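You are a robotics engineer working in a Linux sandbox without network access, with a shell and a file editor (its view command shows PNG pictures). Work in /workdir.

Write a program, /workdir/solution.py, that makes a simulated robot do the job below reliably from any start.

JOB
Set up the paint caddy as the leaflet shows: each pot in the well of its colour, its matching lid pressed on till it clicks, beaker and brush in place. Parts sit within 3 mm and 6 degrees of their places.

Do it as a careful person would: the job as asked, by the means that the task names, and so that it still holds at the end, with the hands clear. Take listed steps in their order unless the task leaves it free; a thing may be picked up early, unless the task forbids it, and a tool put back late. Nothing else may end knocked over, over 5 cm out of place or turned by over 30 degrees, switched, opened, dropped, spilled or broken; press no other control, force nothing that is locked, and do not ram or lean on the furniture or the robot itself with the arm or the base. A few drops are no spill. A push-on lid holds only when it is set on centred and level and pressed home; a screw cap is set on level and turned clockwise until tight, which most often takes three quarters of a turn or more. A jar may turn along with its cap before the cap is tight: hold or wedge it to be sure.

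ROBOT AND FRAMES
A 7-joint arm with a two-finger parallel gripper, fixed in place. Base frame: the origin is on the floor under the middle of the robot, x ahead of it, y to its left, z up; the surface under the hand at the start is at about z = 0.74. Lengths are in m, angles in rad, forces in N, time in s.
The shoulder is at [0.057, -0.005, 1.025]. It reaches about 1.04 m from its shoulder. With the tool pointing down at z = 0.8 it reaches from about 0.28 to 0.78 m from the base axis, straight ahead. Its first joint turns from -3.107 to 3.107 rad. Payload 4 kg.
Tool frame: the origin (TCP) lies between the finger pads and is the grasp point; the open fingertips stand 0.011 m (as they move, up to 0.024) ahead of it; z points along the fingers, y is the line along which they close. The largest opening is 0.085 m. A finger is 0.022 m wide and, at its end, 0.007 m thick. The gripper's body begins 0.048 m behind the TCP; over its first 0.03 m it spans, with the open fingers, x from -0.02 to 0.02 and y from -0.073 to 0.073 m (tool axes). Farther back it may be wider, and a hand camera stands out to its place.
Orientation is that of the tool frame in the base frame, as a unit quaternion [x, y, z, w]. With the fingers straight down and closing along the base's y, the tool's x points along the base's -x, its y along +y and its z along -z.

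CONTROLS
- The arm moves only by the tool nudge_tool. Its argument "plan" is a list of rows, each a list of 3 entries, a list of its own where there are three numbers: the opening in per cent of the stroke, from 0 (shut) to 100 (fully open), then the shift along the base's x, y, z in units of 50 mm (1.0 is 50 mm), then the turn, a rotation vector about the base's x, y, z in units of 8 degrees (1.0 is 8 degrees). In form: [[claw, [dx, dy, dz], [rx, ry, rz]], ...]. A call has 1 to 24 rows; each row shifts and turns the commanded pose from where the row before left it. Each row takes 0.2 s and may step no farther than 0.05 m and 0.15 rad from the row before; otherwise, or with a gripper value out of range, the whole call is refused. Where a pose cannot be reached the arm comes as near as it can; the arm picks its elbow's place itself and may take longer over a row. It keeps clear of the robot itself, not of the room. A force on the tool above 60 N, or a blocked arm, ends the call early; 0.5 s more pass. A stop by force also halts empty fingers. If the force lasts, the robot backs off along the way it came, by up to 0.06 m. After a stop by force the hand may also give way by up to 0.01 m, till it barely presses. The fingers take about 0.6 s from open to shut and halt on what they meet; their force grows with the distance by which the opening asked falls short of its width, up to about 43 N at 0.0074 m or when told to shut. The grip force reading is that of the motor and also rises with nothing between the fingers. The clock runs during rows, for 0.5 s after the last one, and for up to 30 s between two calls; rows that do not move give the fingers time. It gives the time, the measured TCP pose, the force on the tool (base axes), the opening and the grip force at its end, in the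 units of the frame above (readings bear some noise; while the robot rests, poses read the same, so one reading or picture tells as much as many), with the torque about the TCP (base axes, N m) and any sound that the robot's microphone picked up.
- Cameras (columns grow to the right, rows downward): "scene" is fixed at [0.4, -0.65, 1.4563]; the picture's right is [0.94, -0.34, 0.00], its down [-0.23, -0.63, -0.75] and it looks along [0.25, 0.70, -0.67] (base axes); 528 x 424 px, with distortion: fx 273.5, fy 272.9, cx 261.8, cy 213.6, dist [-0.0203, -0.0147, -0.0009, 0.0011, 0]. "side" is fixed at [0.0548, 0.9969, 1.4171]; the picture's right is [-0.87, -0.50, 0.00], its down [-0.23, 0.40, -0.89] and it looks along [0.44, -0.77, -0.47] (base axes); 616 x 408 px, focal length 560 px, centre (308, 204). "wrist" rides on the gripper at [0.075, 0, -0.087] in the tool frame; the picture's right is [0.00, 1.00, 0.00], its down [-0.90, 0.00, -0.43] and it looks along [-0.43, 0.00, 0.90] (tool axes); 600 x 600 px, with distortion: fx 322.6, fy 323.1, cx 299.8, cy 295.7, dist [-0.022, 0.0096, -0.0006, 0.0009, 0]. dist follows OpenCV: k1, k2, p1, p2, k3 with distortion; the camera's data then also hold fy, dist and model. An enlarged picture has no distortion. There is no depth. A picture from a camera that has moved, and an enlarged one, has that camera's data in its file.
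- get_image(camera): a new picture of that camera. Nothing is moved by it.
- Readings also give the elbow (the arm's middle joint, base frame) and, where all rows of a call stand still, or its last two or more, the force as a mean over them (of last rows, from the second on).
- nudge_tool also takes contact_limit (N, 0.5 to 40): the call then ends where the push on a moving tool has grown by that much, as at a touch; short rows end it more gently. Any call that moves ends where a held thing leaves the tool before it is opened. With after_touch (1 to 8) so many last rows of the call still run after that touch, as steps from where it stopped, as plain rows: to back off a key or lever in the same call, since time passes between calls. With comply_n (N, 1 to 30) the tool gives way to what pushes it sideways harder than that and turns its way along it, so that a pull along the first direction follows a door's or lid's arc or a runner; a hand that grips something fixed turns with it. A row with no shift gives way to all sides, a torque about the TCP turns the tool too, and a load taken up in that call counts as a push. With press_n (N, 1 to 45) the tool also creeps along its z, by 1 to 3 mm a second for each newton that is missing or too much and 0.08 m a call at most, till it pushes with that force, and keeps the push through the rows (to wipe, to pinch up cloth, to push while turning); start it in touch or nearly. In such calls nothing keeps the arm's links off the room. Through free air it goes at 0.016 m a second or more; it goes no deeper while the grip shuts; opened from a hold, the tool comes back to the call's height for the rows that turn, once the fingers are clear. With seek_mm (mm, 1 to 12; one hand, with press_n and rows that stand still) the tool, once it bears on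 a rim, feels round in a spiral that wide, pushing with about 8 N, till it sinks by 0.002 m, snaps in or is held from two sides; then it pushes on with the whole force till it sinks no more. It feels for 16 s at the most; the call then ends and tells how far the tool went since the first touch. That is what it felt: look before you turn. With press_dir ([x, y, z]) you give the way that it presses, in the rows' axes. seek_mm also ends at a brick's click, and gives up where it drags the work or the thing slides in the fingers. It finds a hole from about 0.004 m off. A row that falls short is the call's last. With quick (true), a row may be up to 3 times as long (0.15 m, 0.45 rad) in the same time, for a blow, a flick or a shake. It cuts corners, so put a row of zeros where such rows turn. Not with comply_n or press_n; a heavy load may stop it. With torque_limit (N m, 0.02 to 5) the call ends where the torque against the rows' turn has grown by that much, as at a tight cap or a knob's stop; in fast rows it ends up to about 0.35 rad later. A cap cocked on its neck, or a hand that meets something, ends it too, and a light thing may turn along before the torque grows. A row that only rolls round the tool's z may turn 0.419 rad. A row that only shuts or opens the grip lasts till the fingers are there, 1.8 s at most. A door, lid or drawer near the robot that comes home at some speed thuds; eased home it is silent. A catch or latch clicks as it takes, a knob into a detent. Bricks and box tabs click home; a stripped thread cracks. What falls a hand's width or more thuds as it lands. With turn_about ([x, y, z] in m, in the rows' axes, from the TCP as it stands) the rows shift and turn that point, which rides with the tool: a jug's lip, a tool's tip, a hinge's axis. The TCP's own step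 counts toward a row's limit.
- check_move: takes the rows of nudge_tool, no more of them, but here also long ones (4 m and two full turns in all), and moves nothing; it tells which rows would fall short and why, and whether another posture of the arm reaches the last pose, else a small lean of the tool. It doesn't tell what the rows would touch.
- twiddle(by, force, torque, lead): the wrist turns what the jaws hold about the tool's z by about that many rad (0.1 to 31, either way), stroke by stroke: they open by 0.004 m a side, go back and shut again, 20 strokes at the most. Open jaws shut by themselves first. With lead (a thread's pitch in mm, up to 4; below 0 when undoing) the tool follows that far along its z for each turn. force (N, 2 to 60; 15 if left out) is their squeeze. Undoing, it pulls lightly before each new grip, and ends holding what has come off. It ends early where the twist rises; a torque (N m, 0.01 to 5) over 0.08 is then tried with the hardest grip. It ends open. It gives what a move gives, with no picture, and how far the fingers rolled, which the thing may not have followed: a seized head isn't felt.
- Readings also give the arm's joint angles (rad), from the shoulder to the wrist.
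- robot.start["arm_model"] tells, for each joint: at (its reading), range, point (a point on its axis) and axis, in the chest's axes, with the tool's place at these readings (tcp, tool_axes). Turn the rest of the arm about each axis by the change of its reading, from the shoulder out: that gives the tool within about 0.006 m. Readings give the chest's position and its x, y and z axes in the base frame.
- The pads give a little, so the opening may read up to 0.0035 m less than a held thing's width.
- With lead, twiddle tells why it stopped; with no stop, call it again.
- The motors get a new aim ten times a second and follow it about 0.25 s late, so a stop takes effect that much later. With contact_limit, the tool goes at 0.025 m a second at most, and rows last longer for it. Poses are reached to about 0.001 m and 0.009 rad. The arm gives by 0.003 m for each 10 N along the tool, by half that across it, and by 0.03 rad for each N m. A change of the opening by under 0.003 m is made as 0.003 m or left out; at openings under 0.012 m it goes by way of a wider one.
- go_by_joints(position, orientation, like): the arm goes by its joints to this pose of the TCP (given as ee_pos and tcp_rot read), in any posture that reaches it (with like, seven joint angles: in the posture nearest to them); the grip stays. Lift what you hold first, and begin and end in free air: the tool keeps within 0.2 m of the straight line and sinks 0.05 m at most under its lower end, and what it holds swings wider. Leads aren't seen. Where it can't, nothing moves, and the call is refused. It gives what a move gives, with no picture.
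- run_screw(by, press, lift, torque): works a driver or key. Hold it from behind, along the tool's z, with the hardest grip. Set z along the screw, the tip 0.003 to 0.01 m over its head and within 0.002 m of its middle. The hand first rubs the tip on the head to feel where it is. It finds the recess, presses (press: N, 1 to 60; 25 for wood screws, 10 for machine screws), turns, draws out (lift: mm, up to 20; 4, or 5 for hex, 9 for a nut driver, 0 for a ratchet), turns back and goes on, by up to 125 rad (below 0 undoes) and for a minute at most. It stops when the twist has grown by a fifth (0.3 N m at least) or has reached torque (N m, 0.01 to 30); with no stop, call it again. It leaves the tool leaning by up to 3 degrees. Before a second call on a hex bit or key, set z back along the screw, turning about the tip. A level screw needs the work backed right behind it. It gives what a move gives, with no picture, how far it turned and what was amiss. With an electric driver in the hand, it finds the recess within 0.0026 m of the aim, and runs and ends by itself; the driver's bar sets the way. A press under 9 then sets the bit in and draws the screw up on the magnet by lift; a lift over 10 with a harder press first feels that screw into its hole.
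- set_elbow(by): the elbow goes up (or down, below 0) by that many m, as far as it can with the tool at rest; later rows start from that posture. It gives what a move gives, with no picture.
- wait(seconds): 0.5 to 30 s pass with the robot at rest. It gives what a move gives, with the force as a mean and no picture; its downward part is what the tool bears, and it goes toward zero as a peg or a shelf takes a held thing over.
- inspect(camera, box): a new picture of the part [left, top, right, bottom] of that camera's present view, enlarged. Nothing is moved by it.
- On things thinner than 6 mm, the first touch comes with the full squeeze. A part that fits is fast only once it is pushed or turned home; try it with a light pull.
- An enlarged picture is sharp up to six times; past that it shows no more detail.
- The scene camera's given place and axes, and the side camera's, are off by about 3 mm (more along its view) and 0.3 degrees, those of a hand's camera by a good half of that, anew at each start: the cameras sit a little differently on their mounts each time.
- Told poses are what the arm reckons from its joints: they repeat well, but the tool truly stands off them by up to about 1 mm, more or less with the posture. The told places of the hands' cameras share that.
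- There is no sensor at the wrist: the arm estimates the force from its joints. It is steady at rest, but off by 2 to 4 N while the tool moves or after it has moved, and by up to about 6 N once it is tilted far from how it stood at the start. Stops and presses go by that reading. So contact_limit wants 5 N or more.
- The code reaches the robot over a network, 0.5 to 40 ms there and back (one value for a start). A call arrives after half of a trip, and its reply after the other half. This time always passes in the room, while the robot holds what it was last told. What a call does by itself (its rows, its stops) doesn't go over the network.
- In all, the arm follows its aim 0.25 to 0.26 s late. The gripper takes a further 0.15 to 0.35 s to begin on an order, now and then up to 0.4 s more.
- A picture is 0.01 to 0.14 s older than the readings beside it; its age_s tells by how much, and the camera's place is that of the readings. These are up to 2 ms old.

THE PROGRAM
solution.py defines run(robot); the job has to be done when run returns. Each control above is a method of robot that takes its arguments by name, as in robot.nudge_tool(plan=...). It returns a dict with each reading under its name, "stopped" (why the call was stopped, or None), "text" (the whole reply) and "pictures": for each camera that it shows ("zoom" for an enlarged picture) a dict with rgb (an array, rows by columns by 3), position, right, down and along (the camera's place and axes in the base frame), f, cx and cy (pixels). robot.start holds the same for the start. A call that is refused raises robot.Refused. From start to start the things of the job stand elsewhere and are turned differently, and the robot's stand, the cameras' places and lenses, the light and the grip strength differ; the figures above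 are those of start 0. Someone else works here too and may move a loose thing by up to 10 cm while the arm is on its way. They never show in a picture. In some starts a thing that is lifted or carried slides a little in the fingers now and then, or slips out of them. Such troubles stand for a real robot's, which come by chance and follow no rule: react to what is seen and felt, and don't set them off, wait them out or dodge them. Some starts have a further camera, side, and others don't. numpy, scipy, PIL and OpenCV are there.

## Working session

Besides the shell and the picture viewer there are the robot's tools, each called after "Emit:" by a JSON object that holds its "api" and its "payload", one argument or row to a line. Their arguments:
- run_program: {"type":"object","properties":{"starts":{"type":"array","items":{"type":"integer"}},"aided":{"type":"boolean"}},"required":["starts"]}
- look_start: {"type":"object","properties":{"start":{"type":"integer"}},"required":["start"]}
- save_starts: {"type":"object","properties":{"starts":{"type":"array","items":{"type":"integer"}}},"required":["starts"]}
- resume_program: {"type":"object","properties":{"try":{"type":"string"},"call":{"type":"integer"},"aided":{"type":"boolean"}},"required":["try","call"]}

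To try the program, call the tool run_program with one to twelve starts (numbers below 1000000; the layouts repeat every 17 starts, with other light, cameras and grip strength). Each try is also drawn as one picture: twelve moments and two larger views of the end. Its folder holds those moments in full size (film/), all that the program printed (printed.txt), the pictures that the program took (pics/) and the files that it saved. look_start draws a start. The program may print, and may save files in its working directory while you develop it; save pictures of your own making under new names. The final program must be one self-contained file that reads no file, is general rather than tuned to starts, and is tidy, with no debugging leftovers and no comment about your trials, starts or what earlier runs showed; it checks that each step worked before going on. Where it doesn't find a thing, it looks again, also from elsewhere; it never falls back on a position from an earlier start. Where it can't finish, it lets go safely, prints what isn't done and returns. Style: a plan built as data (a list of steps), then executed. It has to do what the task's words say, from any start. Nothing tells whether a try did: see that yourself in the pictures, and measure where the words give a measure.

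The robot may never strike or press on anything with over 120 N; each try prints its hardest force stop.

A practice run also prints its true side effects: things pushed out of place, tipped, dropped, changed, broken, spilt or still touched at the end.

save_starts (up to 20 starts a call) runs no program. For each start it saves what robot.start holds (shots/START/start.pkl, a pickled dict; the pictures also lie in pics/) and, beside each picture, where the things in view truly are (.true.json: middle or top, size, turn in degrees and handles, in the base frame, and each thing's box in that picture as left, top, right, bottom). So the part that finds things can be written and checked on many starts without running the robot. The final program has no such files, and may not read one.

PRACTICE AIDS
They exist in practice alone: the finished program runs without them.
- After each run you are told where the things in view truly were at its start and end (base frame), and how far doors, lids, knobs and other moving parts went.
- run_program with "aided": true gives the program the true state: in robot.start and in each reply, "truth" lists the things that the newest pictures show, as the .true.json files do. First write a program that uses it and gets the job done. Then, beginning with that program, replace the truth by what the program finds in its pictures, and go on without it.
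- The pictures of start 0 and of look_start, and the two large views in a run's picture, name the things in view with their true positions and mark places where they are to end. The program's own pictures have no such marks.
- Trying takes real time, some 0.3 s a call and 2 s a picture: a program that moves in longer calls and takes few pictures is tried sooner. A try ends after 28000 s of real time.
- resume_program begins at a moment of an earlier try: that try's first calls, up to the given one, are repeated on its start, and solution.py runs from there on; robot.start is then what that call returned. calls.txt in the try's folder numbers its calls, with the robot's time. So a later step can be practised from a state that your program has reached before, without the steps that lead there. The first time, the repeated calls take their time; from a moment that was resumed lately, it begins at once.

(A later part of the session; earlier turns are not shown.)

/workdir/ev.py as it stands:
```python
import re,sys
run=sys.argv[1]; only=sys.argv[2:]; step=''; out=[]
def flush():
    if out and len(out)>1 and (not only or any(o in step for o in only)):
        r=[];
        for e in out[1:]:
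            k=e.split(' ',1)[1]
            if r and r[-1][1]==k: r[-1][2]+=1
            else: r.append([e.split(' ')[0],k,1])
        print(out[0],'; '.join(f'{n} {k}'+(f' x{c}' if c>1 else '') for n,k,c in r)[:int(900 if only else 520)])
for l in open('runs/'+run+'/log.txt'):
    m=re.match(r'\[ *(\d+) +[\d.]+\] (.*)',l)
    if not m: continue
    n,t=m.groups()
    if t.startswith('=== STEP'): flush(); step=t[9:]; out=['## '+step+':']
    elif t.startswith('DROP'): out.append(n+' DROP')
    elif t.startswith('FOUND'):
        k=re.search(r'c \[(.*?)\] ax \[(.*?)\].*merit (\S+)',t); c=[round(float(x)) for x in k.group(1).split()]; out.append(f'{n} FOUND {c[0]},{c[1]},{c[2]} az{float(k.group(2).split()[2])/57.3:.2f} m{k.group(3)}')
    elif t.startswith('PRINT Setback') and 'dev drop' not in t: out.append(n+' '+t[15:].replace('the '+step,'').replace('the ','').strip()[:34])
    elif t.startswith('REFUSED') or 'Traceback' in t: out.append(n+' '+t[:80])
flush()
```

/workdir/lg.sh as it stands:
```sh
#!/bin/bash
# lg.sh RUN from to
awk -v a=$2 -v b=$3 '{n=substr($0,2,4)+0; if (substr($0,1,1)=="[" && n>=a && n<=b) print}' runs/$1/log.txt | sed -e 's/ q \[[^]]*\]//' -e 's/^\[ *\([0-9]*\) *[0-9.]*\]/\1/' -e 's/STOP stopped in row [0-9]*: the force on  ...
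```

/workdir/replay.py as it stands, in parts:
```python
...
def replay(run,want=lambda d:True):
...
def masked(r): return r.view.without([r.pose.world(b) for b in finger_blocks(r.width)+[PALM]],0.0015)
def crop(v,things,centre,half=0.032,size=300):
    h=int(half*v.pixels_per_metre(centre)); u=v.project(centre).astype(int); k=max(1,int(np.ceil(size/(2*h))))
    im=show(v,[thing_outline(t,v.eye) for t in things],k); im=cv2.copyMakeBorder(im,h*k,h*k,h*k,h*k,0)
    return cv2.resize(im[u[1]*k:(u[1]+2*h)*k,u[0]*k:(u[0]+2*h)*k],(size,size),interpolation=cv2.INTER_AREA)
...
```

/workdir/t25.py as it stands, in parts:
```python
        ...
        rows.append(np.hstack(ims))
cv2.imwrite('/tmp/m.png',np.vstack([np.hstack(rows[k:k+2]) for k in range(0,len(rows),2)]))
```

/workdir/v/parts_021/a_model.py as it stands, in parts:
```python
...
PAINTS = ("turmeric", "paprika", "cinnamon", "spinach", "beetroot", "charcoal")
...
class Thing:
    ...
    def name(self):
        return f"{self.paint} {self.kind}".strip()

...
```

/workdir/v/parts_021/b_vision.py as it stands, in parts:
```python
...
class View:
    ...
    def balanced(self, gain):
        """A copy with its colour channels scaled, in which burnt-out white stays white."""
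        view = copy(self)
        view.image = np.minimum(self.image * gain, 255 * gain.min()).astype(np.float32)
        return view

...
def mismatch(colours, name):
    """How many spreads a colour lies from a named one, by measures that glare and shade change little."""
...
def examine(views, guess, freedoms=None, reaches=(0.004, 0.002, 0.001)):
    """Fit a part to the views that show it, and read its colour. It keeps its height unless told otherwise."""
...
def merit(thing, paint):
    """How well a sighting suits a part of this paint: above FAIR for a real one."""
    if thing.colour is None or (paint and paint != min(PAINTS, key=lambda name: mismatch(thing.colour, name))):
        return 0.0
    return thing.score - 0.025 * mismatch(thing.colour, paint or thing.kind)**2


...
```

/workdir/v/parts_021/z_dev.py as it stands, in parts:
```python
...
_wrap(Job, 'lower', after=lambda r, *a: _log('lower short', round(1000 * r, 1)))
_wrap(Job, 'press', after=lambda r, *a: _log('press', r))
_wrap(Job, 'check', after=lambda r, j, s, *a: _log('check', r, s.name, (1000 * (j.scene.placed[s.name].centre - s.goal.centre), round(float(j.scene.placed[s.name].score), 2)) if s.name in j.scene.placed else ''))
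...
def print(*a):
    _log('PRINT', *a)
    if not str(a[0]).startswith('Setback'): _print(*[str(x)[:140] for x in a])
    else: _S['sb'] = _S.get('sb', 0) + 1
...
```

Emit:
{"api": "run_program", "payload": {
  "starts": [36,43,46,49]
}}

```text
start 36: the program ran to its end; ended at 1581 s after 946 calls; force stops 0; side effects: none; picture: runs/021_start36/film.png
truly, at the start (base frame, m): paint caddy middle [0.434, -0.489, 0.764], turned 54.0 degrees; turmeric paint pot middle [0.633, -0.378, 0.763], turned 64.0 degrees; paprika paint pot middle [0.348, -0.356, 0.763], turned -21.0 degrees; cinnamon paint pot middle [0.643, -0.162, 0.763], turned -57.0 degrees; spinach paint pot middle [0.447, -0.157, 0.763], turned 130.0 degrees; beetroot paint pot middle [0.531, -0.129, 0.763], turned 46.0 degrees; charcoal paint pot middle [0.586, -0.231, 0.763], turned 31.0 degrees; water beaker middle [0.266, -0.423, 0.771], turned -38.0 degrees; chubby paintbrush middle [0.786, -0.11, 0.747], turned -147.0 degrees; turmeric pot lid middle [0.395, -0.301, 0.747], turned 120.0 degrees; paprika pot lid middle [0.292, -0.661, 0.747], turned -1.0 degrees; cinnamon pot lid middle [0.329, -0.729, 0.747], turned 72.0 degrees; spinach pot lid middle [0.081, -0.435, 0.747], turned -132.0 degrees; beetroot pot lid middle [0.075, -0.626, 0.747], turned 172.0 degrees; charcoal pot lid middle [0.194, -0.392, 0.747], turned 8.0 degrees
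truly, at the end (base frame, m): paint caddy middle [0.434, -0.489, 0.764], turned 54.0 degrees; turmeric paint pot middle [0.335, -0.541, 0.777], turned 126.0 degrees; paprika paint pot middle [0.374, -0.489, 0.777], turned -56.0 degrees; cinnamon paint pot middle [0.41, -0.436, 0.777], turned -179.0 degrees; spinach paint pot middle [0.389, -0.58, 0.777], turned 166.0 degrees; beetroot paint pot middle [0.426, -0.527, 0.777], turned 10.0 degrees; charcoal paint pot middle [0.465, -0.476, 0.777], turned -169.0 degrees; water beaker middle [0.476, -0.402, 0.785], turned 19.0 degrees; chubby paintbrush middle [0.492, -0.533, 0.784], turned 54.0 degrees; turmeric pot lid middle [0.52, -0.154, 0.747], turned 30.0 degrees; paprika pot lid middle [0.374, -0.489, 0.798], turned -16.0 degrees; cinnamon pot lid middle [0.41, -0.436, 0.798], turned 151.0 degrees; spinach pot lid middle [0.389, -0.58, 0.798], turned -154.0 degrees; beetroot pot lid middle [0.426, -0.527, 0.798], turned 171.0 degrees; charcoal pot lid middle [0.465, -0.476, 0.798], turned -15.0 degrees; leaflet middle [0.755, -0.562, 0.873], turned -149.0 degrees
Not done: turmeric lid
setbacks 35 calls 946 robot time 1581 real 2156

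start 43: the program ran to its end; ended at 744 s after 464 calls; force stops 0; side effects: none; picture: runs/021_start43/film.png
truly, at the start (base frame, m): paint caddy middle [0.565, 0.1, 0.764], turned -90.0 degrees; turmeric paint pot middle [0.571, 0.293, 0.763], turned 54.0 degrees; paprika paint pot middle [0.437, 0.224, 0.763], turned 10.0 degrees; cinnamon paint pot middle [0.666, 0.532, 0.763], turned -64.0 degrees; spinach paint pot middle [0.731, 0.119, 0.763], turned 39.0 degrees; beetroot paint pot middle [0.388, 0.43, 0.763], turned -94.0 degrees; charcoal paint pot middle [0.69, 0.204, 0.763], turned 176.0 degrees; water beaker middle [0.43, -0.081, 0.771], turned -174.0 degrees; chubby paintbrush middle [0.426, 0.324, 0.747], turned 148.0 degrees; turmeric pot lid middle [0.448, -0.203, 0.747], turned -103.0 degrees; paprika pot lid middle [0.621, -0.086, 0.747], turned 70.0 degrees; cinnamon pot lid middle [0.509, -0.324, 0.747], turned -111.0 degrees; spinach pot lid middle [0.714, -0.136, 0.747], turned -178.0 degrees; beetroot pot lid middle [0.359, 0.09, 0.747], turned -147.0 degrees; charcoal pot lid middle [0.51, -0.109, 0.747], turned 67.0 degrees
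truly, at the end (base frame, m): paint caddy middle [0.565, 0.1, 0.764], turned -90.0 degrees; turmeric paint pot middle [0.614, 0.199, 0.777], turned -88.0 degrees; paprika paint pot middle [0.616, 0.136, 0.777], turned 23.0 degrees; cinnamon paint pot middle [0.615, 0.07, 0.777], turned -22.0 degrees; spinach paint pot middle [0.55, 0.199, 0.777], turned 21.0 degrees; beetroot paint pot middle [0.853, 0.639, 0.759], turned -131.0 degrees; charcoal paint pot middle [0.549, 0.072, 0.777], turned 167.0 degrees; water beaker middle [0.43, -0.081, 0.771], turned -174.0 degrees; chubby paintbrush middle [0.426, 0.324, 0.747], turned 148.0 degrees; turmeric pot lid middle [0.614, 0.199, 0.798], turned 151.0 degrees; paprika pot lid middle [0.616, 0.136, 0.798], turned -179.0 degrees; cinnamon pot lid middle [0.615, 0.07, 0.798], turned -23.0 degrees; spinach pot lid middle [0.55, 0.199, 0.798], turned -11.0 degrees; beetroot pot lid middle [0.359, 0.09, 0.747], turned -147.0 degrees; charcoal pot lid middle [0.51, -0.109, 0.747], turned 67.0 degrees; leaflet middle [0.886, 0.059, 0.873], turned -94.0 degrees
    r = f(*a, **k)
  File "solution.py", line 1771, in carry_out
    self.advance(step)
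    ~~~~~~~~~~~~^^^^^^
  File "solution.py", line 1749, in advance
    self.press_with_fingertips(step)
    ~~~~~~~~~~~~~~~~~~~~~~~~~~^^^^^^
  File "solution.py", line 1677, in press_with_fingertips
    if self.press(32.0, run_up=arm.pose.position[2] - pose.position[2]):
       ~~~~~~~~~~^^^^^^^^^^^^^^^^^^^^^^^^^^^^^^^^^^^^^^^^^^^^^^^^^^^^^^
  File "solution.py", line 1864, in g
    if after: after(r, *a, **k)
              ~~~~~^^^^^^^^^^^^
TypeError: <lambda>() got an unexpected keyword argument 'run_up'

setbacks 17 calls 464 robot time 744 real 1108

start 46: the program ran to its end; ended at 1183 s after 711 calls; force stops 0; side effects: none; picture: runs/021_start46/film.png
truly, at the start (base frame, m): paint caddy middle [0.383, -0.07, 0.764], turned 5.0 degrees; turmeric paint pot middle [0.527, 0.08, 0.763], turned 45.0 degrees; paprika paint pot middle [0.785, 0.179, 0.763], turned -48.0 degrees; cinnamon paint pot middle [0.711, 0.339, 0.763], turned 10.0 degrees; spinach paint pot middle [0.676, -0.034, 0.763], turned -23.0 degrees; beetroot paint pot middle [0.39, 0.327, 0.763], turned 66.0 degrees; charcoal paint pot middle [0.337, 0.154, 0.763], turned 105.0 degrees; water beaker middle [0.643, -0.118, 0.771], turned 118.0 degrees; chubby paintbrush middle [0.595, 0.217, 0.747], turned -69.0 degrees; turmeric pot lid middle [0.562, -0.231, 0.747], turned -50.0 degrees; paprika pot lid middle [0.642, -0.362, 0.747], turned 95.0 degrees; cinnamon pot lid middle [0.385, -0.228, 0.747], turned -97.0 degrees; spinach pot lid middle [0.682, -0.436, 0.747], turned 113.0 degrees; beetroot pot lid middle [0.724, -0.169, 0.747], turned -51.0 degrees; charcoal pot lid middle [0.476, -0.405, 0.747], turned -173.0 degrees
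truly, at the end (base frame, m): paint caddy middle [0.383, -0.07, 0.764], turned 5.0 degrees; turmeric paint pot middle [0.28, -0.03, 0.777], turned -64.0 degrees; paprika paint pot middle [0.343, -0.023, 0.777], turned 175.0 degrees; cinnamon paint pot middle [0.408, -0.018, 0.777], turned -150.0 degrees; spinach paint pot middle [0.287, -0.096, 0.777], turned -92.0 degrees; beetroot paint pot middle [0.35, -0.089, 0.777], turned 26.0 degrees; charcoal paint pot middle [0.413, -0.085, 0.777], turned 35.0 degrees; water beaker middle [0.476, -0.044, 0.785], turned 135.0 degrees; chubby paintbrush middle [0.391, -0.142, 0.784], turned 5.0 degrees; turmeric pot lid middle [0.28, -0.03, 0.798], turned -62.0 degrees; paprika pot lid middle [0.343, -0.023, 0.798], turned 93.0 degrees; cinnamon pot lid middle [0.408, -0.018, 0.798], turned -95.0 degrees; spinach pot lid middle [0.287, -0.096, 0.798], turned -138.0 degrees; beetroot pot lid middle [0.35, -0.089, 0.798], turned -83.0 degrees; charcoal pot lid middle [0.413, -0.085, 0.798], turned -170.0 degrees
The caddy is set up.
setbacks 20 calls 711 robot time 1183 real 1699

start 49: the program ran to its end; ended at 1381 s after 914 calls; force stops 0; side effects: none; picture: runs/021_start49/film.png
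truly, at the start (base frame, m): paint caddy middle [0.482, -0.447, 0.764], turned -33.0 degrees; turmeric paint pot middle [0.532, -0.119, 0.763], turned 6.0 degrees; paprika paint pot middle [0.416, -0.244, 0.763], turned -131.0 degrees; cinnamon paint pot middle [0.682, -0.371, 0.763], turned 10.0 degrees; spinach paint pot middle [0.512, -0.234, 0.763], turned 154.0 degrees; beetroot paint pot middle [0.664, -0.288, 0.763], turned 96.0 degrees; charcoal paint pot middle [0.774, -0.174, 0.763], turned 49.0 degrees; water beaker middle [0.286, -0.653, 0.771], turned -18.0 degrees; chubby paintbrush middle [0.825, -0.338, 0.747], turned 31.0 degrees; turmeric pot lid middle [0.149, -0.481, 0.747], turned 128.0 degrees; paprika pot lid middle [0.314, -0.733, 0.747], turned 58.0 degrees; cinnamon pot lid middle [0.262, -0.501, 0.747], turned -180.0 degrees; spinach pot lid middle [0.312, -0.554, 0.747], turned -58.0 degrees; beetroot pot lid middle [0.136, -0.58, 0.747], turned -145.0 degrees; charcoal pot lid middle [0.41, -0.606, 0.747], turned 39.0 degrees
truly, at the end (base frame, m): paint caddy middle [0.482, -0.447, 0.764], turned -33.0 degrees; turmeric paint pot middle [0.427, -0.352, 0.777], turned -23.0 degrees; paprika paint pot middle [0.48, -0.387, 0.777], turned 118.0 degrees; cinnamon paint pot middle [0.534, -0.422, 0.777], turned -84.0 degrees; spinach paint pot middle [0.391, -0.408, 0.777], turned 91.0 degrees; beetroot paint pot middle [0.445, -0.442, 0.777], turned 82.0 degrees; charcoal paint pot middle [0.498, -0.477, 0.777], turned 61.0 degrees; water beaker middle [0.2, -0.54, 0.771], turned -170.0 degrees; chubby paintbrush middle [0.443, -0.508, 0.784], turned -33.0 degrees; turmeric pot lid middle [0.427, -0.352, 0.798], turned 133.0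 degrees; paprika pot lid middle [0.48, -0.387, 0.798], turned -100.0 degrees; cinnamon pot lid middle [0.575, -0.49, 0.761], turned -177.0 degrees; spinach pot lid middle [0.391, -0.408, 0.798], turned -73.0 degrees; beetroot pot lid middle [0.445, -0.442, 0.798], turned -126.0 degrees; charcoal pot lid middle [0.498, -0.477, 0.798], turned 32.0 degrees; leaflet middle [0.721, -0.686, 0.873], turned -124.0 degrees
Not done: cinnamon lid, beaker
setbacks 49 calls 914 robot time 1381 real 2041
```

```bash
cd /workdir && sed -i "s/_wrap(Job, 'press', after=lambda r, \*a: /_wrap(Job, 'press', after=lambda r, *a, **k: /" parts/z_dev.py && for s in 36 43 46 49; do echo "#### $s untangles $(grep -c UNTANGLE runs/021_start$s/log.txt)"; python3 ev.py 021_start$s; done
```

```text
#### 36 untangles 5
## turmeric pot: 29 DROP; 41 FOUND 522,-477,791 az0.00 m0.67; 54 needs another grip
## cinnamon pot: 99 DROP; 109 FOUND 440,-224,759 az0.00 m0.69; 116 isn't where it was seen; 123 FOUND 440,-224,759 az0.00 m0.71; 130 isn't where it was seen; 137 FOUND 440,-224,759 az0.00 m0.70; 141 isn't where it was seen; 148 FOUND 439,-224,759 az0.00 m0.71; 152 isn't where it was seen; 159 FOUND 440,-224,759 az0.00 m0.71; 166 isn't where it was seen; 173 FOUND 440,-224,759 az0.00 m0.71; 177 isn't where it was seen; 184 FOUND 439,-224,759 az0.00 m0.72; 188 isn't where it was seen
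## charcoal pot: 231 arm was stopped in row 4: held thi; 239 FOUND 553,-262,759 az0.00 m0.65; 253 needs another grip
## turmeric lid: 279 DROP; 291 FOUND 343,-364,747 az-1.00 m0.77; 306 needs another grip; 314 FOUND 522,-156,747 az-1.00 m0.85; 328 needs another grip; 336 FOUND 512,-152,747 az-1.00 m0.81; 350 needs another grip; 358 FOUND 512,-154,747 az-1.00 m0.82; 372 needs another grip; 382 FOUND 517,-157,747 az-1.00 m0.82; 396 needs another grip; 404 FOUND 512,-154,747 az-1.00 m0.86; 418 needs another grip; 426 FOUND 512,-156,747 az-1.00 m0.77; 440 needs another grip
## spinach lid: 473 DROP; 485 FOUND 285,-593,747 az-1.00 m0.83; 500 needs another grip; 508 FOUND 531,-135,762 az0.11 m0.64; 513 isn't where it was seen; 520 FOUND 531,-136,761 az0.04 m0.62; 542 needs another grip; 549 FOUND 171,-524,747 az1.00 m0.64
## beaker: 627 DROP; 637 FOUND 303,-429,771 az1.00 m0.92
## brush: 664 DROP; 674 FOUND 681,-287,747 az0.00 m0.59
## cinnamon pot: 707 FOUND 440,-224,759 az0.00 m0.70; 722 needs another grip
## turmeric lid: 758 needs another grip; 766 FOUND 511,-154,747 az-1.00 m0.87; 780 needs another grip; 788 FOUND 518,-151,747 az-1.00 m0.83; 802 needs another grip; 810 FOUND 521,-156,747 az-1.00 m0.78; 824 needs another grip; 832 FOUND 520,-157,747 az-1.00 m0.84; 846 needs another grip; 854 FOUND 515,-154,747 az-1.00 m0.86; 868 needs another grip; 876 FOUND 514,-155,747 az-1.00 m0.84; 890 needs another grip; 898 FOUND 518,-155,747 az-1.00 m0.87; 912 needs another grip
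#### 43 untangles 4
## turmeric pot: 29 DROP; 39 FOUND 542,358,759 az0.00 m0.73; 52 needs another grip
## beetroot pot: 137 DROP; 149 FOUND 362,94,767 az-0.88 m0.50; 152 isn't where it was seen; 159 FOUND 358,91,767 az-0.99 m0.42; 161 isn't where it was seen; 163 arm fell short x4; 178 FOUND 359,89,763 az-1.00 m0.40; 180 isn't where it was seen
## charcoal pot: 189 DROP; 199 FOUND 702,206,763 az1.00 m0.82
## turmeric lid: 225 DROP; 243 FOUND 543,-213,747 az-1.00 m0.92; 257 needs another grip; 265 FOUND 485,-229,747 az-1.00 m0.66; 280 needs another grip; 288 FOUND 497,-240,747 az-1.00 m0.72; 303 needs another grip; 311 FOUND 490,-236,747 az-1.00 m0.82; 325 needs another grip; 333 FOUND 492,-207,760 az0.00 m0.49; 346 needs another grip; 353 FOUND 564,-202,747 az1.00 m0.65
## spinach lid: 464 Traceback (most recent call last):
#### 46 untangles 8
## turmeric pot: 36 DROP; 48 FOUND 407,-24,786 az0.60 m0.71
## cinnamon pot: 96 arm was stopped in row 4: held thi; 104 FOUND 687,370,759 az0.00 m0.64; 118 needs another grip
## beetroot pot: 165 DROP; 175 FOUND 440,173,763 az-1.00 m0.70; 188 needs another grip; 196 FOUND 394,332,759 az0.00 m0.47; 210 needs another grip; 218 arm was stopped in row 4: held thi; 226 FOUND 656,31,763 az1.00 m0.72
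## spinach lid: 336 DROP; 346 FOUND 327,-135,779 az-1.00 m0.81; 359 needs another grip; 367 FOUND 333,245,747 az-1.00 m0.85; 381 needs another grip; 391 FOUND 404,308,747 az-1.00 m0.84; 405 needs another grip; 413 FOUND 398,304,747 az-1.00 m0.79; 427 needs another grip; 435 FOUND 399,303,747 az-1.00 m0.86; 449 needs another grip; 457 FOUND 381,323,760 az0.00 m0.60; 472 needs another grip; 479 FOUND 386,328,747 az1.00 m0.64
## charcoal lid: 532 DROP; 542 FOUND 459,-303,747 az1.00 m0.92
## beaker: 573 DROP; 585 FOUND 554,-70,765 az0.00 m0.53; 598 needs another grip; 606 FOUND 479,-397,771 az-1.00 m0.63; 620 needs another grip; 628 FOUND 386,326,765 az0.00 m0.66; 642 needs another grip
## brush: 673 DROP; 685 FOUND 570,112,747 az0.00 m0.69
#### 49 untangles 4
## paprika pot: 46 DROP; 56 FOUND 513,-163,759 az0.00 m0.67; 60 isn't where it was seen; 68 FOUND 513,-163,759 az0.00 m0.67; 72 isn't where it was seen; 80 FOUND 513,-162,759 az0.00 m0.68; 84 isn't where it was seen; 92 FOUND 513,-162,759 az0.00 m0.69; 96 isn't where it was seen; 104 FOUND 513,-162,759 az0.00 m0.74; 108 isn't where it was seen; 116 FOUND 513,-162,759 az0.00 m0.68; 120 isn't where it was seen; 128 FOUND 513,-163,759 az0.00 m0.72; 132 isn't where it was seen
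## cinnamon pot: 142 DROP; 154 FOUND 564,-223,759 az0.00 m0.59; 167 needs another grip
## beetroot pot: 215 DROP; 225 FOUND 673,-295,763 az1.00 m0.82
## cinnamon lid: 293 DROP; 303 FOUND 567,-489,779 az-1.00 m0.65; 305 isn't where it was seen; 338 FOUND 567,-485,772 az-0.94 m0.43; 338 there is no way to grip x6
## charcoal lid: 393 DROP; 405 FOUND 430,-636,747 az1.00 m0.94
## beaker: 438 DROP; 448 FOUND 547,-535,803 az1.00 m0.85; 465 caught on an edge x7
## brush: 597 DROP; 607 FOUND 741,-320,747 az0.00 m0.80
## paprika pot: 639 FOUND 515,-161,759 az0.00 m0.53; 652 needs another grip
## paprika lid: 679 DROP; 689 FOUND 558,-314,747 az-1.00 m0.88; 703 needs another grip; 712 FOUND 522,-115,760 az0.00 m0.59; 726 needs another grip; 735 FOUND 522,-175,747 az1.00 m0.73
## cinnamon lid: 758 there is no way to grip x8
## beaker: 776 caught on an edge x8
```

```bash
cd /workdir && grep -h -B8 'STOP.*held thing' runs/*/log.txt | grep -E 'STOP.*held|grip \[' | sed -e 's/ q \[[^]]*\]//' | tr -s ' ' | cut -c1-150; ./lg.sh 021_start36 109 130; echo;  ./lg.sh 021_start49 56 72
```

```text
[236 295.0] grip [ 74.4 -625.4 764.6] tw -0 pi 0.0 ro 0.0 reach 102
[240 301.6] nudge 13 p [ 206.3 -613.3 848.5] F [0.8 1.3 1.4] w 28.3 g 0 STOP stopped in row 6: the held thing left the tool; the commanded pose is now
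[ 24 48.2] grip [510.7 391.2 783.8] tw 0 pi 0.0 ro 0.0 reach 119
[ 28 55.2] nudge 7 p [605.1 283.5 861.3] F [ 1.2 -1. -1. ] w 15.2 g 2 STOP stopped in row 6: the held thing left the tool; the commanded pose is now t
[ 20 37.6] best_grip [720.6 51.3 783.8] tw 0 pi 0.0 ro 0.0 reach 56 strain 0.2
[ 24 48.5] grip [719.8 51. 783.8] tw 0 pi 0.0 ro 0.0 reach 56
[ 27 54.1] nudge 3 p [720.6 51.2 863.1] F [-1.6 -0.6 -1.1] w 26.5 g 0 STOP stopped in row 3: the held thing left the tool; the commanded pose is now t
[ 92 124.6] best_grip [727. 87.2 784.9] tw 0 pi 7.0 ro 0.0 reach 83 strain 0.5
[ 96 128.5] grip [726.8 86.8 784.9] tw 0 pi 7.0 ro 0.0 reach 83
[ 99 133.8] nudge 3 p [726.9 86.4 863.7] F [ 0.1 -0.5 -0.3] w 0.0 g 28 STOP stopped in row 3: the held thing left the tool; the commanded pose is now 
[224 418.1] best_grip [ 579.3 -234.8 783.8] tw 0 pi 0.0 ro 0.0 reach 150 strain 0.0
[228 423.4] grip [ 579.5 -234.5 783.8] tw -0 pi 0.0 ro 0.0 reach 150
[231 428.9] nudge 4 p [ 579.4 -234.4 863.1] F [-0.5 -1.4 -0.7] w 26.4 g 0 STOP stopped in row 4: the held thing left the tool; the commanded pose is n
[866 1460.8] nudge 10 G p [ 540.9 -111.1 779.6] F [-0.1 -2.5 3.3] w 28.1 g 0 STOP stopped in row 5: the held thing left the tool; the commanded pose i
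[ 93 168.7] grip [706.5 336.6 785.8] tw 0 pi 14.0 ro 0.0 reach 63
[ 96 174.2] nudge 4 p [706.3 336.7 865.1] F [ 2.5 0.2 -0.6] w 16.7 g 3 STOP stopped in row 4: the held thing left the tool; the commanded pose is now 
[215 384.1] grip [662.4 25.2 785. ] tw -0 pi -7.0 ro 0.0 reach 78
[218 389.6] nudge 4 p [662.4 25.3 860.3] F [ 2.1 0. -0.9] w 0.0 g 27 STOP stopped in row 4: the held thing left the tool; the commanded pose is now th
109 fallen 9 
109 FOUND cinnamon pot c [ 439.6 -224.4 759. ] ax [ 6.6 56.9 0. ] sc 0.70 merit 0.69
109 best_grip [ 440.6 -215.7 774.1] tw 112 pi -33.0 ro 0.0 reach 114 strain 6.3
110 nudge 18 p [ 446.2 -169.8 845.8] F [ 0.5 -2.3 1.1] w 52.4 g 0 
111 sight cinnamon pot c [ 440.1 -225.2 759. ] ax [ 5.7 57. 0. ] sc 0.47 merit 0.37
112 nudge 2 p [ 443.9 -190.5 813.4] F [ 0.4 -0.3 0.9] w 52.4 g 0 
113 sight cinnamon pot c [ 581.5 -235.3 763. ] ax [ 0. 0. 57.3] sc 0.52 merit 0.41
113 best_grip [ 581.5 -235.3 783.8] tw 15 pi 0.0 ro 0.0 reach 148 strain 3.9
114 nudge 1 p [ 444.1 -189.9 833.7] F [ 2. -0.8 -1. ] w 52.4 g 0 
115 nudge 19 p [ 581.5 -235.9 868.3] F [-0.2 -0.8 -0.6] w 52.4 g 0 
116 sight None
116 PRINT Setback: the cinnamon pot isn't where it was seen
116 SEARCH cinnamon pot [ 0.6 -0.2 0.8]
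117 nudge 1 p [ 581.4 -235.8 868.2] F [-0.7 -0.8 0. ] w 85.2 g 0 
118 nudge 10 p [ 563.8 -104.7 907.5] F [ 0.4 -2.4 -1.1] w 85.2 g 0 
120 nudge 7 p [ 454.9 -179.9 908.5] F [ 0.9 1.1 -0.8] w 85.2 g 0 
122 nudge 7 p [ 473. -310.7 905.8] F [ 1.3 -1. -1.3] w 85.2 g 0 
123 fallen 5 
123 FOUND cinnamon pot c [ 439.5 -223.8 759. ] ax [ 6.1 57. 0. ] sc 0.72 merit 0.71
123 best_grip [ 440.4 -215.1 774.1] tw 113 pi -33.0 ro 0.0 reach 113 strain 6.4
124 nudge 16 p [ 446.4 -168.6 846. ] F [-0.5 -2.1 0.6] w 52.4 g 0 
125 sight cinnamon pot c [ 440.2 -225. 759. ] ax [ 5.6 57. 0. ] sc 0.48 merit 0.38
126 nudge 2 p [ 443. -190.6 814.3] F [ 1. -0.9 0.7] w 52.4 g 0 
127 sight cinnamon pot c [ 581.9 -235.5 763. ] ax [ 0. 0. 57.3] sc 0.54 merit 0.40
127 best_grip [ 581.9 -235.5 783.8] tw 0 pi 0.0 ro 0.0 reach 148 strain 3.8
128 nudge 1 p [ 442.8 -190.8 833.2] F [-0.5 -0.6 -1.3] w 52.4 g 0 
129 nudge 22 p [ 581.7 -235.3 869.1] F [-0.3 -0.1 -0.9] w 52.4 g 0 
130 sight None
130 PRINT Setback: the cinnamon pot isn't where it was seen
130 SEARCH cinnamon pot [ 0.6 -0.2 0.8]

56 fallen 9 
56 FOUND paprika pot c [ 512.9 -162.9 759. ] ax [ -3.6 -57.2 0. ] sc 0.67 merit 0.67
56 best_grip [ 512.4 -171.6 774.1] tw -73 pi -33.0 ro 0.0 reach 168 strain 5.7
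57 nudge 19 p [ 510.4 -217.3 845.6] F [-2.1 -0.9 0.1] w 52.5 g 0 
58 sight paprika pot c [ 512.9 -162. 759. ] ax [ -2.8 -57.2 0. ] sc 0.56 merit 0.43
59 nudge 2 p [ 511. -196.8 814. ] F [-1. -0.7 2.6] w 52.5 g 0 
60 sight None
60 PRINT Setback: the paprika pot isn't where it was seen
60 SEARCH paprika pot [ 0.5 -0.2 0.8]
61 nudge 1 p [ 510.9 -197. 813.4] F [-1. -0.3 2.6] w 85.1 g 0 
62 nudge 1 p [ 510.8 -196.8 833.5] F [-1.1 1. 1.8] w 85.1 g 0 
63 nudge 12 p [483.7 -34.1 907.8] F [-3.1 0.4 -1.2] w 85.1 g 0 
65 nudge 7 p [ 381.1 -117.2 907.2] F [-2.2 -0.3 1.6] w 85.1 g 0 
67 nudge 7 p [ 411.6 -244.3 907.9] F [-1.7 -0.3 0.8] w 85.1 g 0 
68 fallen 6 
68 FOUND paprika pot c [ 512.7 -162.6 759. ] ax [ -3.3 -57.2 0. ] sc 0.68 merit 0.67
68 best_grip [ 512.2 -171.3 774.1] tw -73 pi -33.0 ro 0.0 reach 168 strain 5.7
69 nudge 22 p [ 510.6 -217.5 844.6] F [-1.8 -3. 0.6] w 52.5 g 0 
70 sight paprika pot c [ 512.7 -162.2 759. ] ax [ -2.9 -57.2 0. ] sc 0.55 merit 0.42
71 nudge 2 p [ 511. -196.7 814.7] F [-2.3 -1.2 0.4] w 52.5 g 0 
72 sight None
72 PRINT Setback: the paprika pot isn't where it was seen
72 SEARCH paprika pot [ 0.5 -0.2 0.8]
```

```bash
cd /workdir && cat > t27.py <<'EOF'
from replay import *
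# usage: run n name...  (overlay of the loose thing of the current step, refitted)
ims=[]
a=sys.argv[1:]
for run,n in zip(a[::2],a[1::2]):
    r=replay('runs/'+run,lambda d:d['n']==int(n))[int(n)]; v=masked(r).balanced(r.gain); t=r.scene.loose[r.step]; e=examine([v],t)
    print(run,n,round(float(e.score),2),e.colour,round(float(merit(e,e.paint)),2),[round(float(mismatch(e.colour,p)),1) for p in PAINTS] if e.colour is not None else '')
    ims.append(crop(v,[e],t.centre,0.04,380))
while len(ims)%4: ims.append(np.zeros_like(ims[0]))
cv2.imwrite('/tmp/m.png',np.vstack([np.hstack(ims[k:k+4]) for k in range(0,len(ims),4)]))
EOF
export OMP_NUM_THREADS=1; python3 t27.py 021_start36 111 021_start36 113 021_start49 58 021_start49 60
```

```text
021_start36 111 0.47 [50.9139 40.3043 35.175 ] 0.37 [3.7, 2.9, 2.1, 4.0, 3.5, 2.9]
021_start36 113 0.43 [93.7225 99.6509 81.1003] 0.0 [4.4, 9.7, 8.6, 2.8, 4.9, 4.0]
021_start49 58 0.56 [47.8274 20.2255 15.9382] 0.43 [3.4, 2.3, 2.7, 4.7, 3.6, 3.5]
021_start49 60 0.55 [57.2348 47.4065 34.7341] 0.0 [3.4, 4.0, 2.6, 4.2, 4.0, 3.4]
```

View /tmp/m.png

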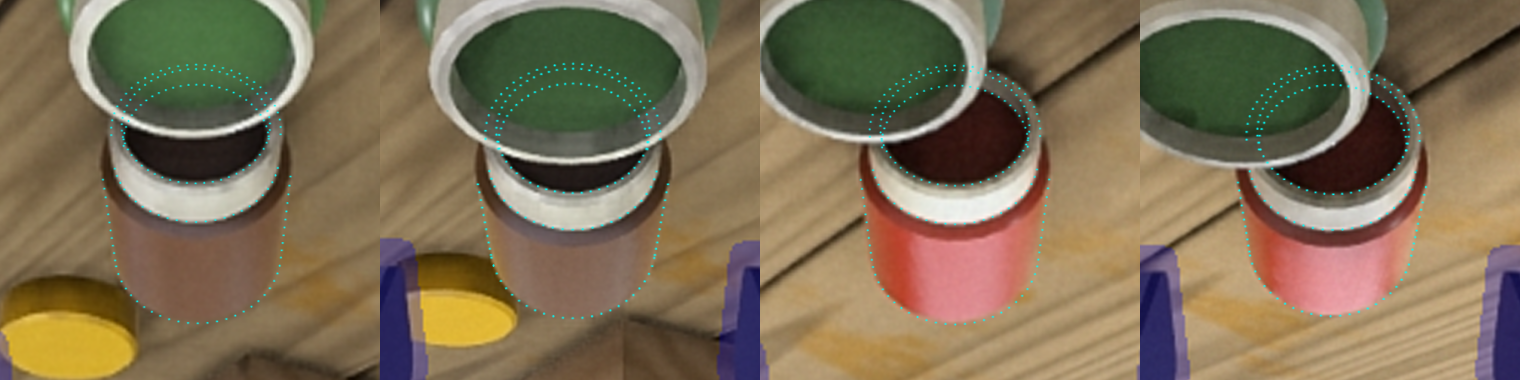

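```bash
cd /workdir && for s in 36 43 46 49; do echo "## $s"; grep -E '\] (grip|rest|FOUND|=== STEP)' runs/021_start$s/log.txt | awk '/STEP/{on=($0~/lid/)} on' | grep -B1 -A1 '\] rest' | grep -v '^--' | sed -E 's/^\[ *([0-9]+) +[0-9.]+\]/\1/; s/ (ro|reach|sc|merit) [-0-9.]+//g; s/(turmeric|spinach|paprika) lid c//' | tr -s ' ' | cut -c1-125 | head -18; done
```

```text
## 36
296 grip [ 347.9 -353.4 766.2] tw 119 pi -42.0
298 rest 53.8 [ 539.9 -112.1 768.2] tw -107 pi 57.3 [ 529.8 -129.7 760.5] ax [-28.1 -49.1 9.4]
314 FOUND [ 521.7 -156.2 746.8] ax [ 0. 0. -57.3]
319 grip [ 523.5 -167.6 766.2] tw -59 pi -42.0
321 rest 53.8 [ 540.4 -111.2 768.4] tw -107 pi 57.3 [ 529.8 -129.7 760.5] ax [-28.1 -49.1 9.1]
336 FOUND [ 511.8 -151.5 746.8] ax [ 0. 0. -57.3]
341 grip [ 513.9 -163. 766.2] tw -59 pi -42.0
343 rest 53.5 [ 539.9 -112. 768.8] tw -107 pi 57.3 [ 529.8 -129.7 760.5] ax [-28.1 -49.1 9.1]
358 FOUND [ 511.7 -154.3 746.8] ax [ 0. 0. -57.3]
363 grip [ 513.8 -166. 766.2] tw -59 pi -42.0
365 rest 53.8 [ 540.2 -111.6 768.3] tw -107 pi 57.3 [ 529.8 -129.7 760.5] ax [-28.1 -49.1 9.2]
382 FOUND [ 517. -157.4 746.8] ax [ 0. 0. -57.3]
387 grip [ 519.2 -169.5 766.2] tw -59 pi -42.0
389 rest 54.0 [ 540.3 -111.5 767.9] tw -107 pi 57.3 [ 529.8 -129.7 760.5] ax [-28.1 -49.1 9.3]
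404 FOUND [ 512.3 -153.6 746.8] ax [ 0. 0. -57.3]
409 grip [ 514.4 -165.4 766.2] tw -59 pi -42.0
411 rest 53.7 [ 540.3 -111.4 768.3] tw -107 pi 57.3 [ 529.8 -129.7 760.5] ax [-28.1 -49.1 9.3]
426 FOUND [ 512.4 -155.6 746.8] ax [ 0. 0. -57.3]
## 43
248 grip [ 535.1 -218. 766.2] tw -119 pi -42.0
250 rest 54.1 [ 521.6 -199.2 768.3] tw -107 pi 57.3 [ 507.3 -216.2 760.5] ax [-36.5 -43.3 9.1]
265 FOUND [ 484.8 -229.4 746.8] ax [ 0. 0. -57.3]
270 grip [ 492.3 -226.9 766.2] tw 59 pi -42.0
272 rest 53.6 [ 520.4 -200.6 768.8] tw -107 pi 57.3 [ 507.3 -216.2 760.5] ax [-36.5 -43.2 9.1]
288 FOUND [ 497.2 -239.7 746.8] ax [ 0. 0. -57.3]
293 grip [ 507.1 -235.6 766.2] tw 59 pi -42.0
295 rest 53.7 [ 521. -199.9 768.6] tw -107 pi 57.3 [ 507.3 -216.2 760.5] ax [-36.4 -43.2 9.3]
311 FOUND [ 490. -235.8 746.8] ax [ 0. 0. -57.3]
316 grip [ 490.1 -246.2 766.2] tw -59 pi -42.0
318 rest 53.5 [ 521.5 -199.4 768.9] tw -107 pi 57.3 [ 507.3 -216.2 760.5] ax [-36.4 -43.2 9.4]
333 FOUND [ 491.7 -207. 759.7] ax [-35.6 -44.9 0. ]
338 grip [ 486.9 -211.4 774.6] tw -102 pi -33.0
340 rest 22.4 [ 569.5 -195.6 767.8] tw -106 pi 34.4 [ 563.3 -204. 753.8] ax [-13.2 -17.8 52.8]
353 FOUND [ 564.3 -202.5 746.8] ax [ 0. 0. 57.3]
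## 46
350 grip [ 317.6 -146.6 796. ] tw 78 pi 55.0
352 rest 48.4 [381.5 238.9 772.9] tw -43 pi -44.7 [361.8 241. 760.6] ax [-56.1 6. 9.8]
367 FOUND [332.7 244.6 746.8] ax [ 0. 0. -57.3]
372 grip [342.8 249.9 766.2] tw -15 pi -42.0
374 rest 53.9 [377.7 346. 768.3] tw -107 pi 57.3 [388.4 327.5 760.5] ax [ 28.4 -48.9 9.2]
391 FOUND [403.8 307.6 746.8] ax [ 0. 0. -57.3]
396 grip [413.7 304.6 766.2] tw -59 pi -42.0
398 rest 53.7 [377.7 346. 768.7] tw -107 pi 57.3 [388.4 327.5 760.5] ax [ 28.4 -49. 8.9]
413 FOUND [397.5 303.6 746.8] ax [ 0. 0. -57.3]
418 grip [407.4 300.6 766.2] tw -59 pi -42.0
420 rest 54.0 [377.5 346.3 768.2] tw -108 pi 57.3 [388.4 327.5 760.5] ax [ 28.4 -49. 9. ]
435 FOUND [399. 302.7 746.8] ax [ 0. 0. -57.3]
440 grip [408.9 299.6 766.2] tw -59 pi -42.0
442 rest 53.6 [378. 345.5 768.6] tw -107 pi 57.3 [388.4 327.5 760.5] ax [ 28.4 -48.9 9.3]
457 FOUND [381.1 323.4 759.7] ax [-22.5 52.7 0. ]
464 grip [384.5 316.1 774.6] tw -111 pi -33.0
466 rest 22.8 [383.3 336.3 767.3] tw -106 pi 34.4 [388.4 327.5 753.8] ax [ 11. -19.1 52.9]
479 FOUND [386.5 328.3 746.8] ax [ 0. 0. 57.3]
## 49
694 grip [ 563.9 -304.4 766.2] tw 89 pi -42.0
696 rest 53.8 [ 532.7 -139.6 768.1] tw 107 pi 57.3 [ 532. -117.9 760.5] ax [-1.6 56.5 9.4]
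712 FOUND [ 522.5 -115.2 759.7] ax [ 1. 57.3 0. ]
716 grip [ 522.9 -107.1 774.6] tw 101 pi -33.0
718 rest 21.8 [ 528.2 -167.1 768.4] tw -106 pi 34.4 [ 522.1 -175.8 753.9] ax [-12.8 -18.2 52.8]
735 FOUND [ 522.3 -174.6 746.8] ax [ 0. 0. 57.3]
```

```bash
cd /workdir && awk '{n=substr($0,2,4)+0; if (substr($0,1,1)=="[" && n>=159 && n<=172) print}' runs/021_start43/log.txt | tr -s ' ' | cut -c1-170; ./lg.sh 021_start49 303 340 | grep -v nudge
```

```text
[159 263.5] fallen 15 
[159 263.5] FOUND beetroot pot c [358.2 90.7 766.6] ax [ -2.8 -8.5 -56.6] sc 0.44 merit 0.42
[159 263.5] best_grip [355. 76.2 786.6] tw 62 pi 55.0 ro 0.0 reach 46 strain 7.3
[160 274.2] nudge 11 p [340.4 9. 835.2] F [ 0.3 -0.6 -1.5] w 51.8 g 0 q [-0.8 0.8 0. 2.3 -0.9 1. 3.1] 
[161 274.2] sight None
[161 274.2] PRINT Setback: the beetroot pot isn't where it was seen
[161 274.2] SEARCH beetroot pot [0.4 0.1 0.8]
[162 276.3] nudge 1 p [340.5 8.8 835.1] F [ 0.4 -0.6 -1.6] w 85.3 g 0 q [-0.8 0.8 0. 2.3 -0.9 1. 3.1] 
[163 278.0] nudge 19 p [355.2 48.2 848.8] F [-1.1 0.8 -0.6] w 85.3 g 0 q [-0.9 0.6 -0.3 2.5 -1.4 0.6 3. ] 
[163 278.0] PRINT Setback: the arm fell short
[163 278.0] SEARCH beetroot pot [0.4 0.1 0.8]
[164 278.7] nudge 1 p [355.2 48.1 848.7] F [-1.1 0.8 -0.5] w 85.3 g 0 q [-0.9 0.6 -0.3 2.5 -1.4 0.6 3. ] 
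[165 279.6] nudge 15 p [357.7 48.9 848.8] F [-2.7 1.1 -1.1] w 85.3 g 0 q [-0.8 0.6 -0.2 2.5 -1.4 0.7 3.1] 
[165 279.6] PRINT Setback: the arm fell short
[165 279.6] SEARCH beetroot pot [0.4 0.1 0.8]
[166 280.4] nudge 1 p [357.7 48.6 848.9] F [-2.4 1.1 -1.1] w 85.3 g 0 q [-0.8 0.6 -0.2 2.5 -1.4 0.7 3.1] 
[167 281.3] nudge 15 p [360.3 49.2 849. ] F [-1.5 0.9 0.2] w 85.3 g 0 q [-0.8 0.6 -0.2 2.5 -1.4 0.7 3.1] 
[167 281.3] PRINT Setback: the arm fell short
[167 281.3] SEARCH beetroot pot [0.4 0.1 0.8]
[168 282.0] nudge 1 p [360.3 49.1 848.9] F [-1.5 0.8 0.1] w 85.3 g 0 q [-0.8 0.6 -0.2 2.5 -1.4 0.7 3.1] 
[169 282.9] nudge 15 p [362.6 49.9 849.1] F [-1.2 0.6 -1.1] w 85.3 g 0 q [-0.7 0.6 -0.1 2.5 -1.4 0.7 3.1] 
[169 282.9] PRINT Setback: the arm fell short
[169 282.9] SEARCH beetroot pot [0.4 0.1 0.8]
[170 283.6] nudge 1 p [362.5 50. 849.1] F [-1.4 0.5 -1.1] w 85.3 g 0 q [-0.7 0.6 -0.1 2.5 -1.4 0.7 3.1] 
[170 283.6] UNTANGLE
[171 286.8] nudge 12 p [ 529.4 80.4 1050.2] F [ 1.1 0.5 -0.1] w 85.3 g 0 q [ 0.3 0.3 0.4 1.6 -0.5 1.2 1.4] 
[172 291.4] go_by 0 p [ 509.5 76.7 1079.6] F [-0.3 0.5 0.2] w 85.3 g 0 q [ 0.2 0.3 -0. 1.4 0. 1.3 0. ] 
303 fallen 17 
303 FOUND cinnamon lid c [ 566.9 -489.4 778.8] ax [ 0. 0. -57.3] sc 0.66 merit 0.65
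303 best_grip [ 566.6 -478.3 798.2] tw 134 pi -42.0 ro 0.0 reach 62 strain 15.6
305 sight None
305 PRINT Setback: the cinnamon lid isn't where it was seen
305 SEARCH cinnamon lid [ 0.6 -0.5 0.8]
313 fallen 31 
319 fallen 34 
338 fallen 25 
338 FOUND cinnamon lid c [ 567. -485.4 772.4] ax [ -8.9 -17.2 -53.9] sc 0.44 merit 0.43
338 PRINT Setback: there is no way to grip the cinnamon lid
338 PRINT Setback: there is no way to grip the cinnamon lid
338 PRINT Setback: there is no way to grip the cinnamon lid
338 PRINT Setback: there is no way to grip the cinnamon lid
338 PRINT Setback: there is no way to grip the cinnamon lid
338 PRINT Setback: there is no way to grip the cinnamon lid
338 === STEP spinach lid
338 best_grip [ 311.9 -554.2 764.6] tw 0 pi 0.0 ro 0.0 reach 118 strain 6.5
```

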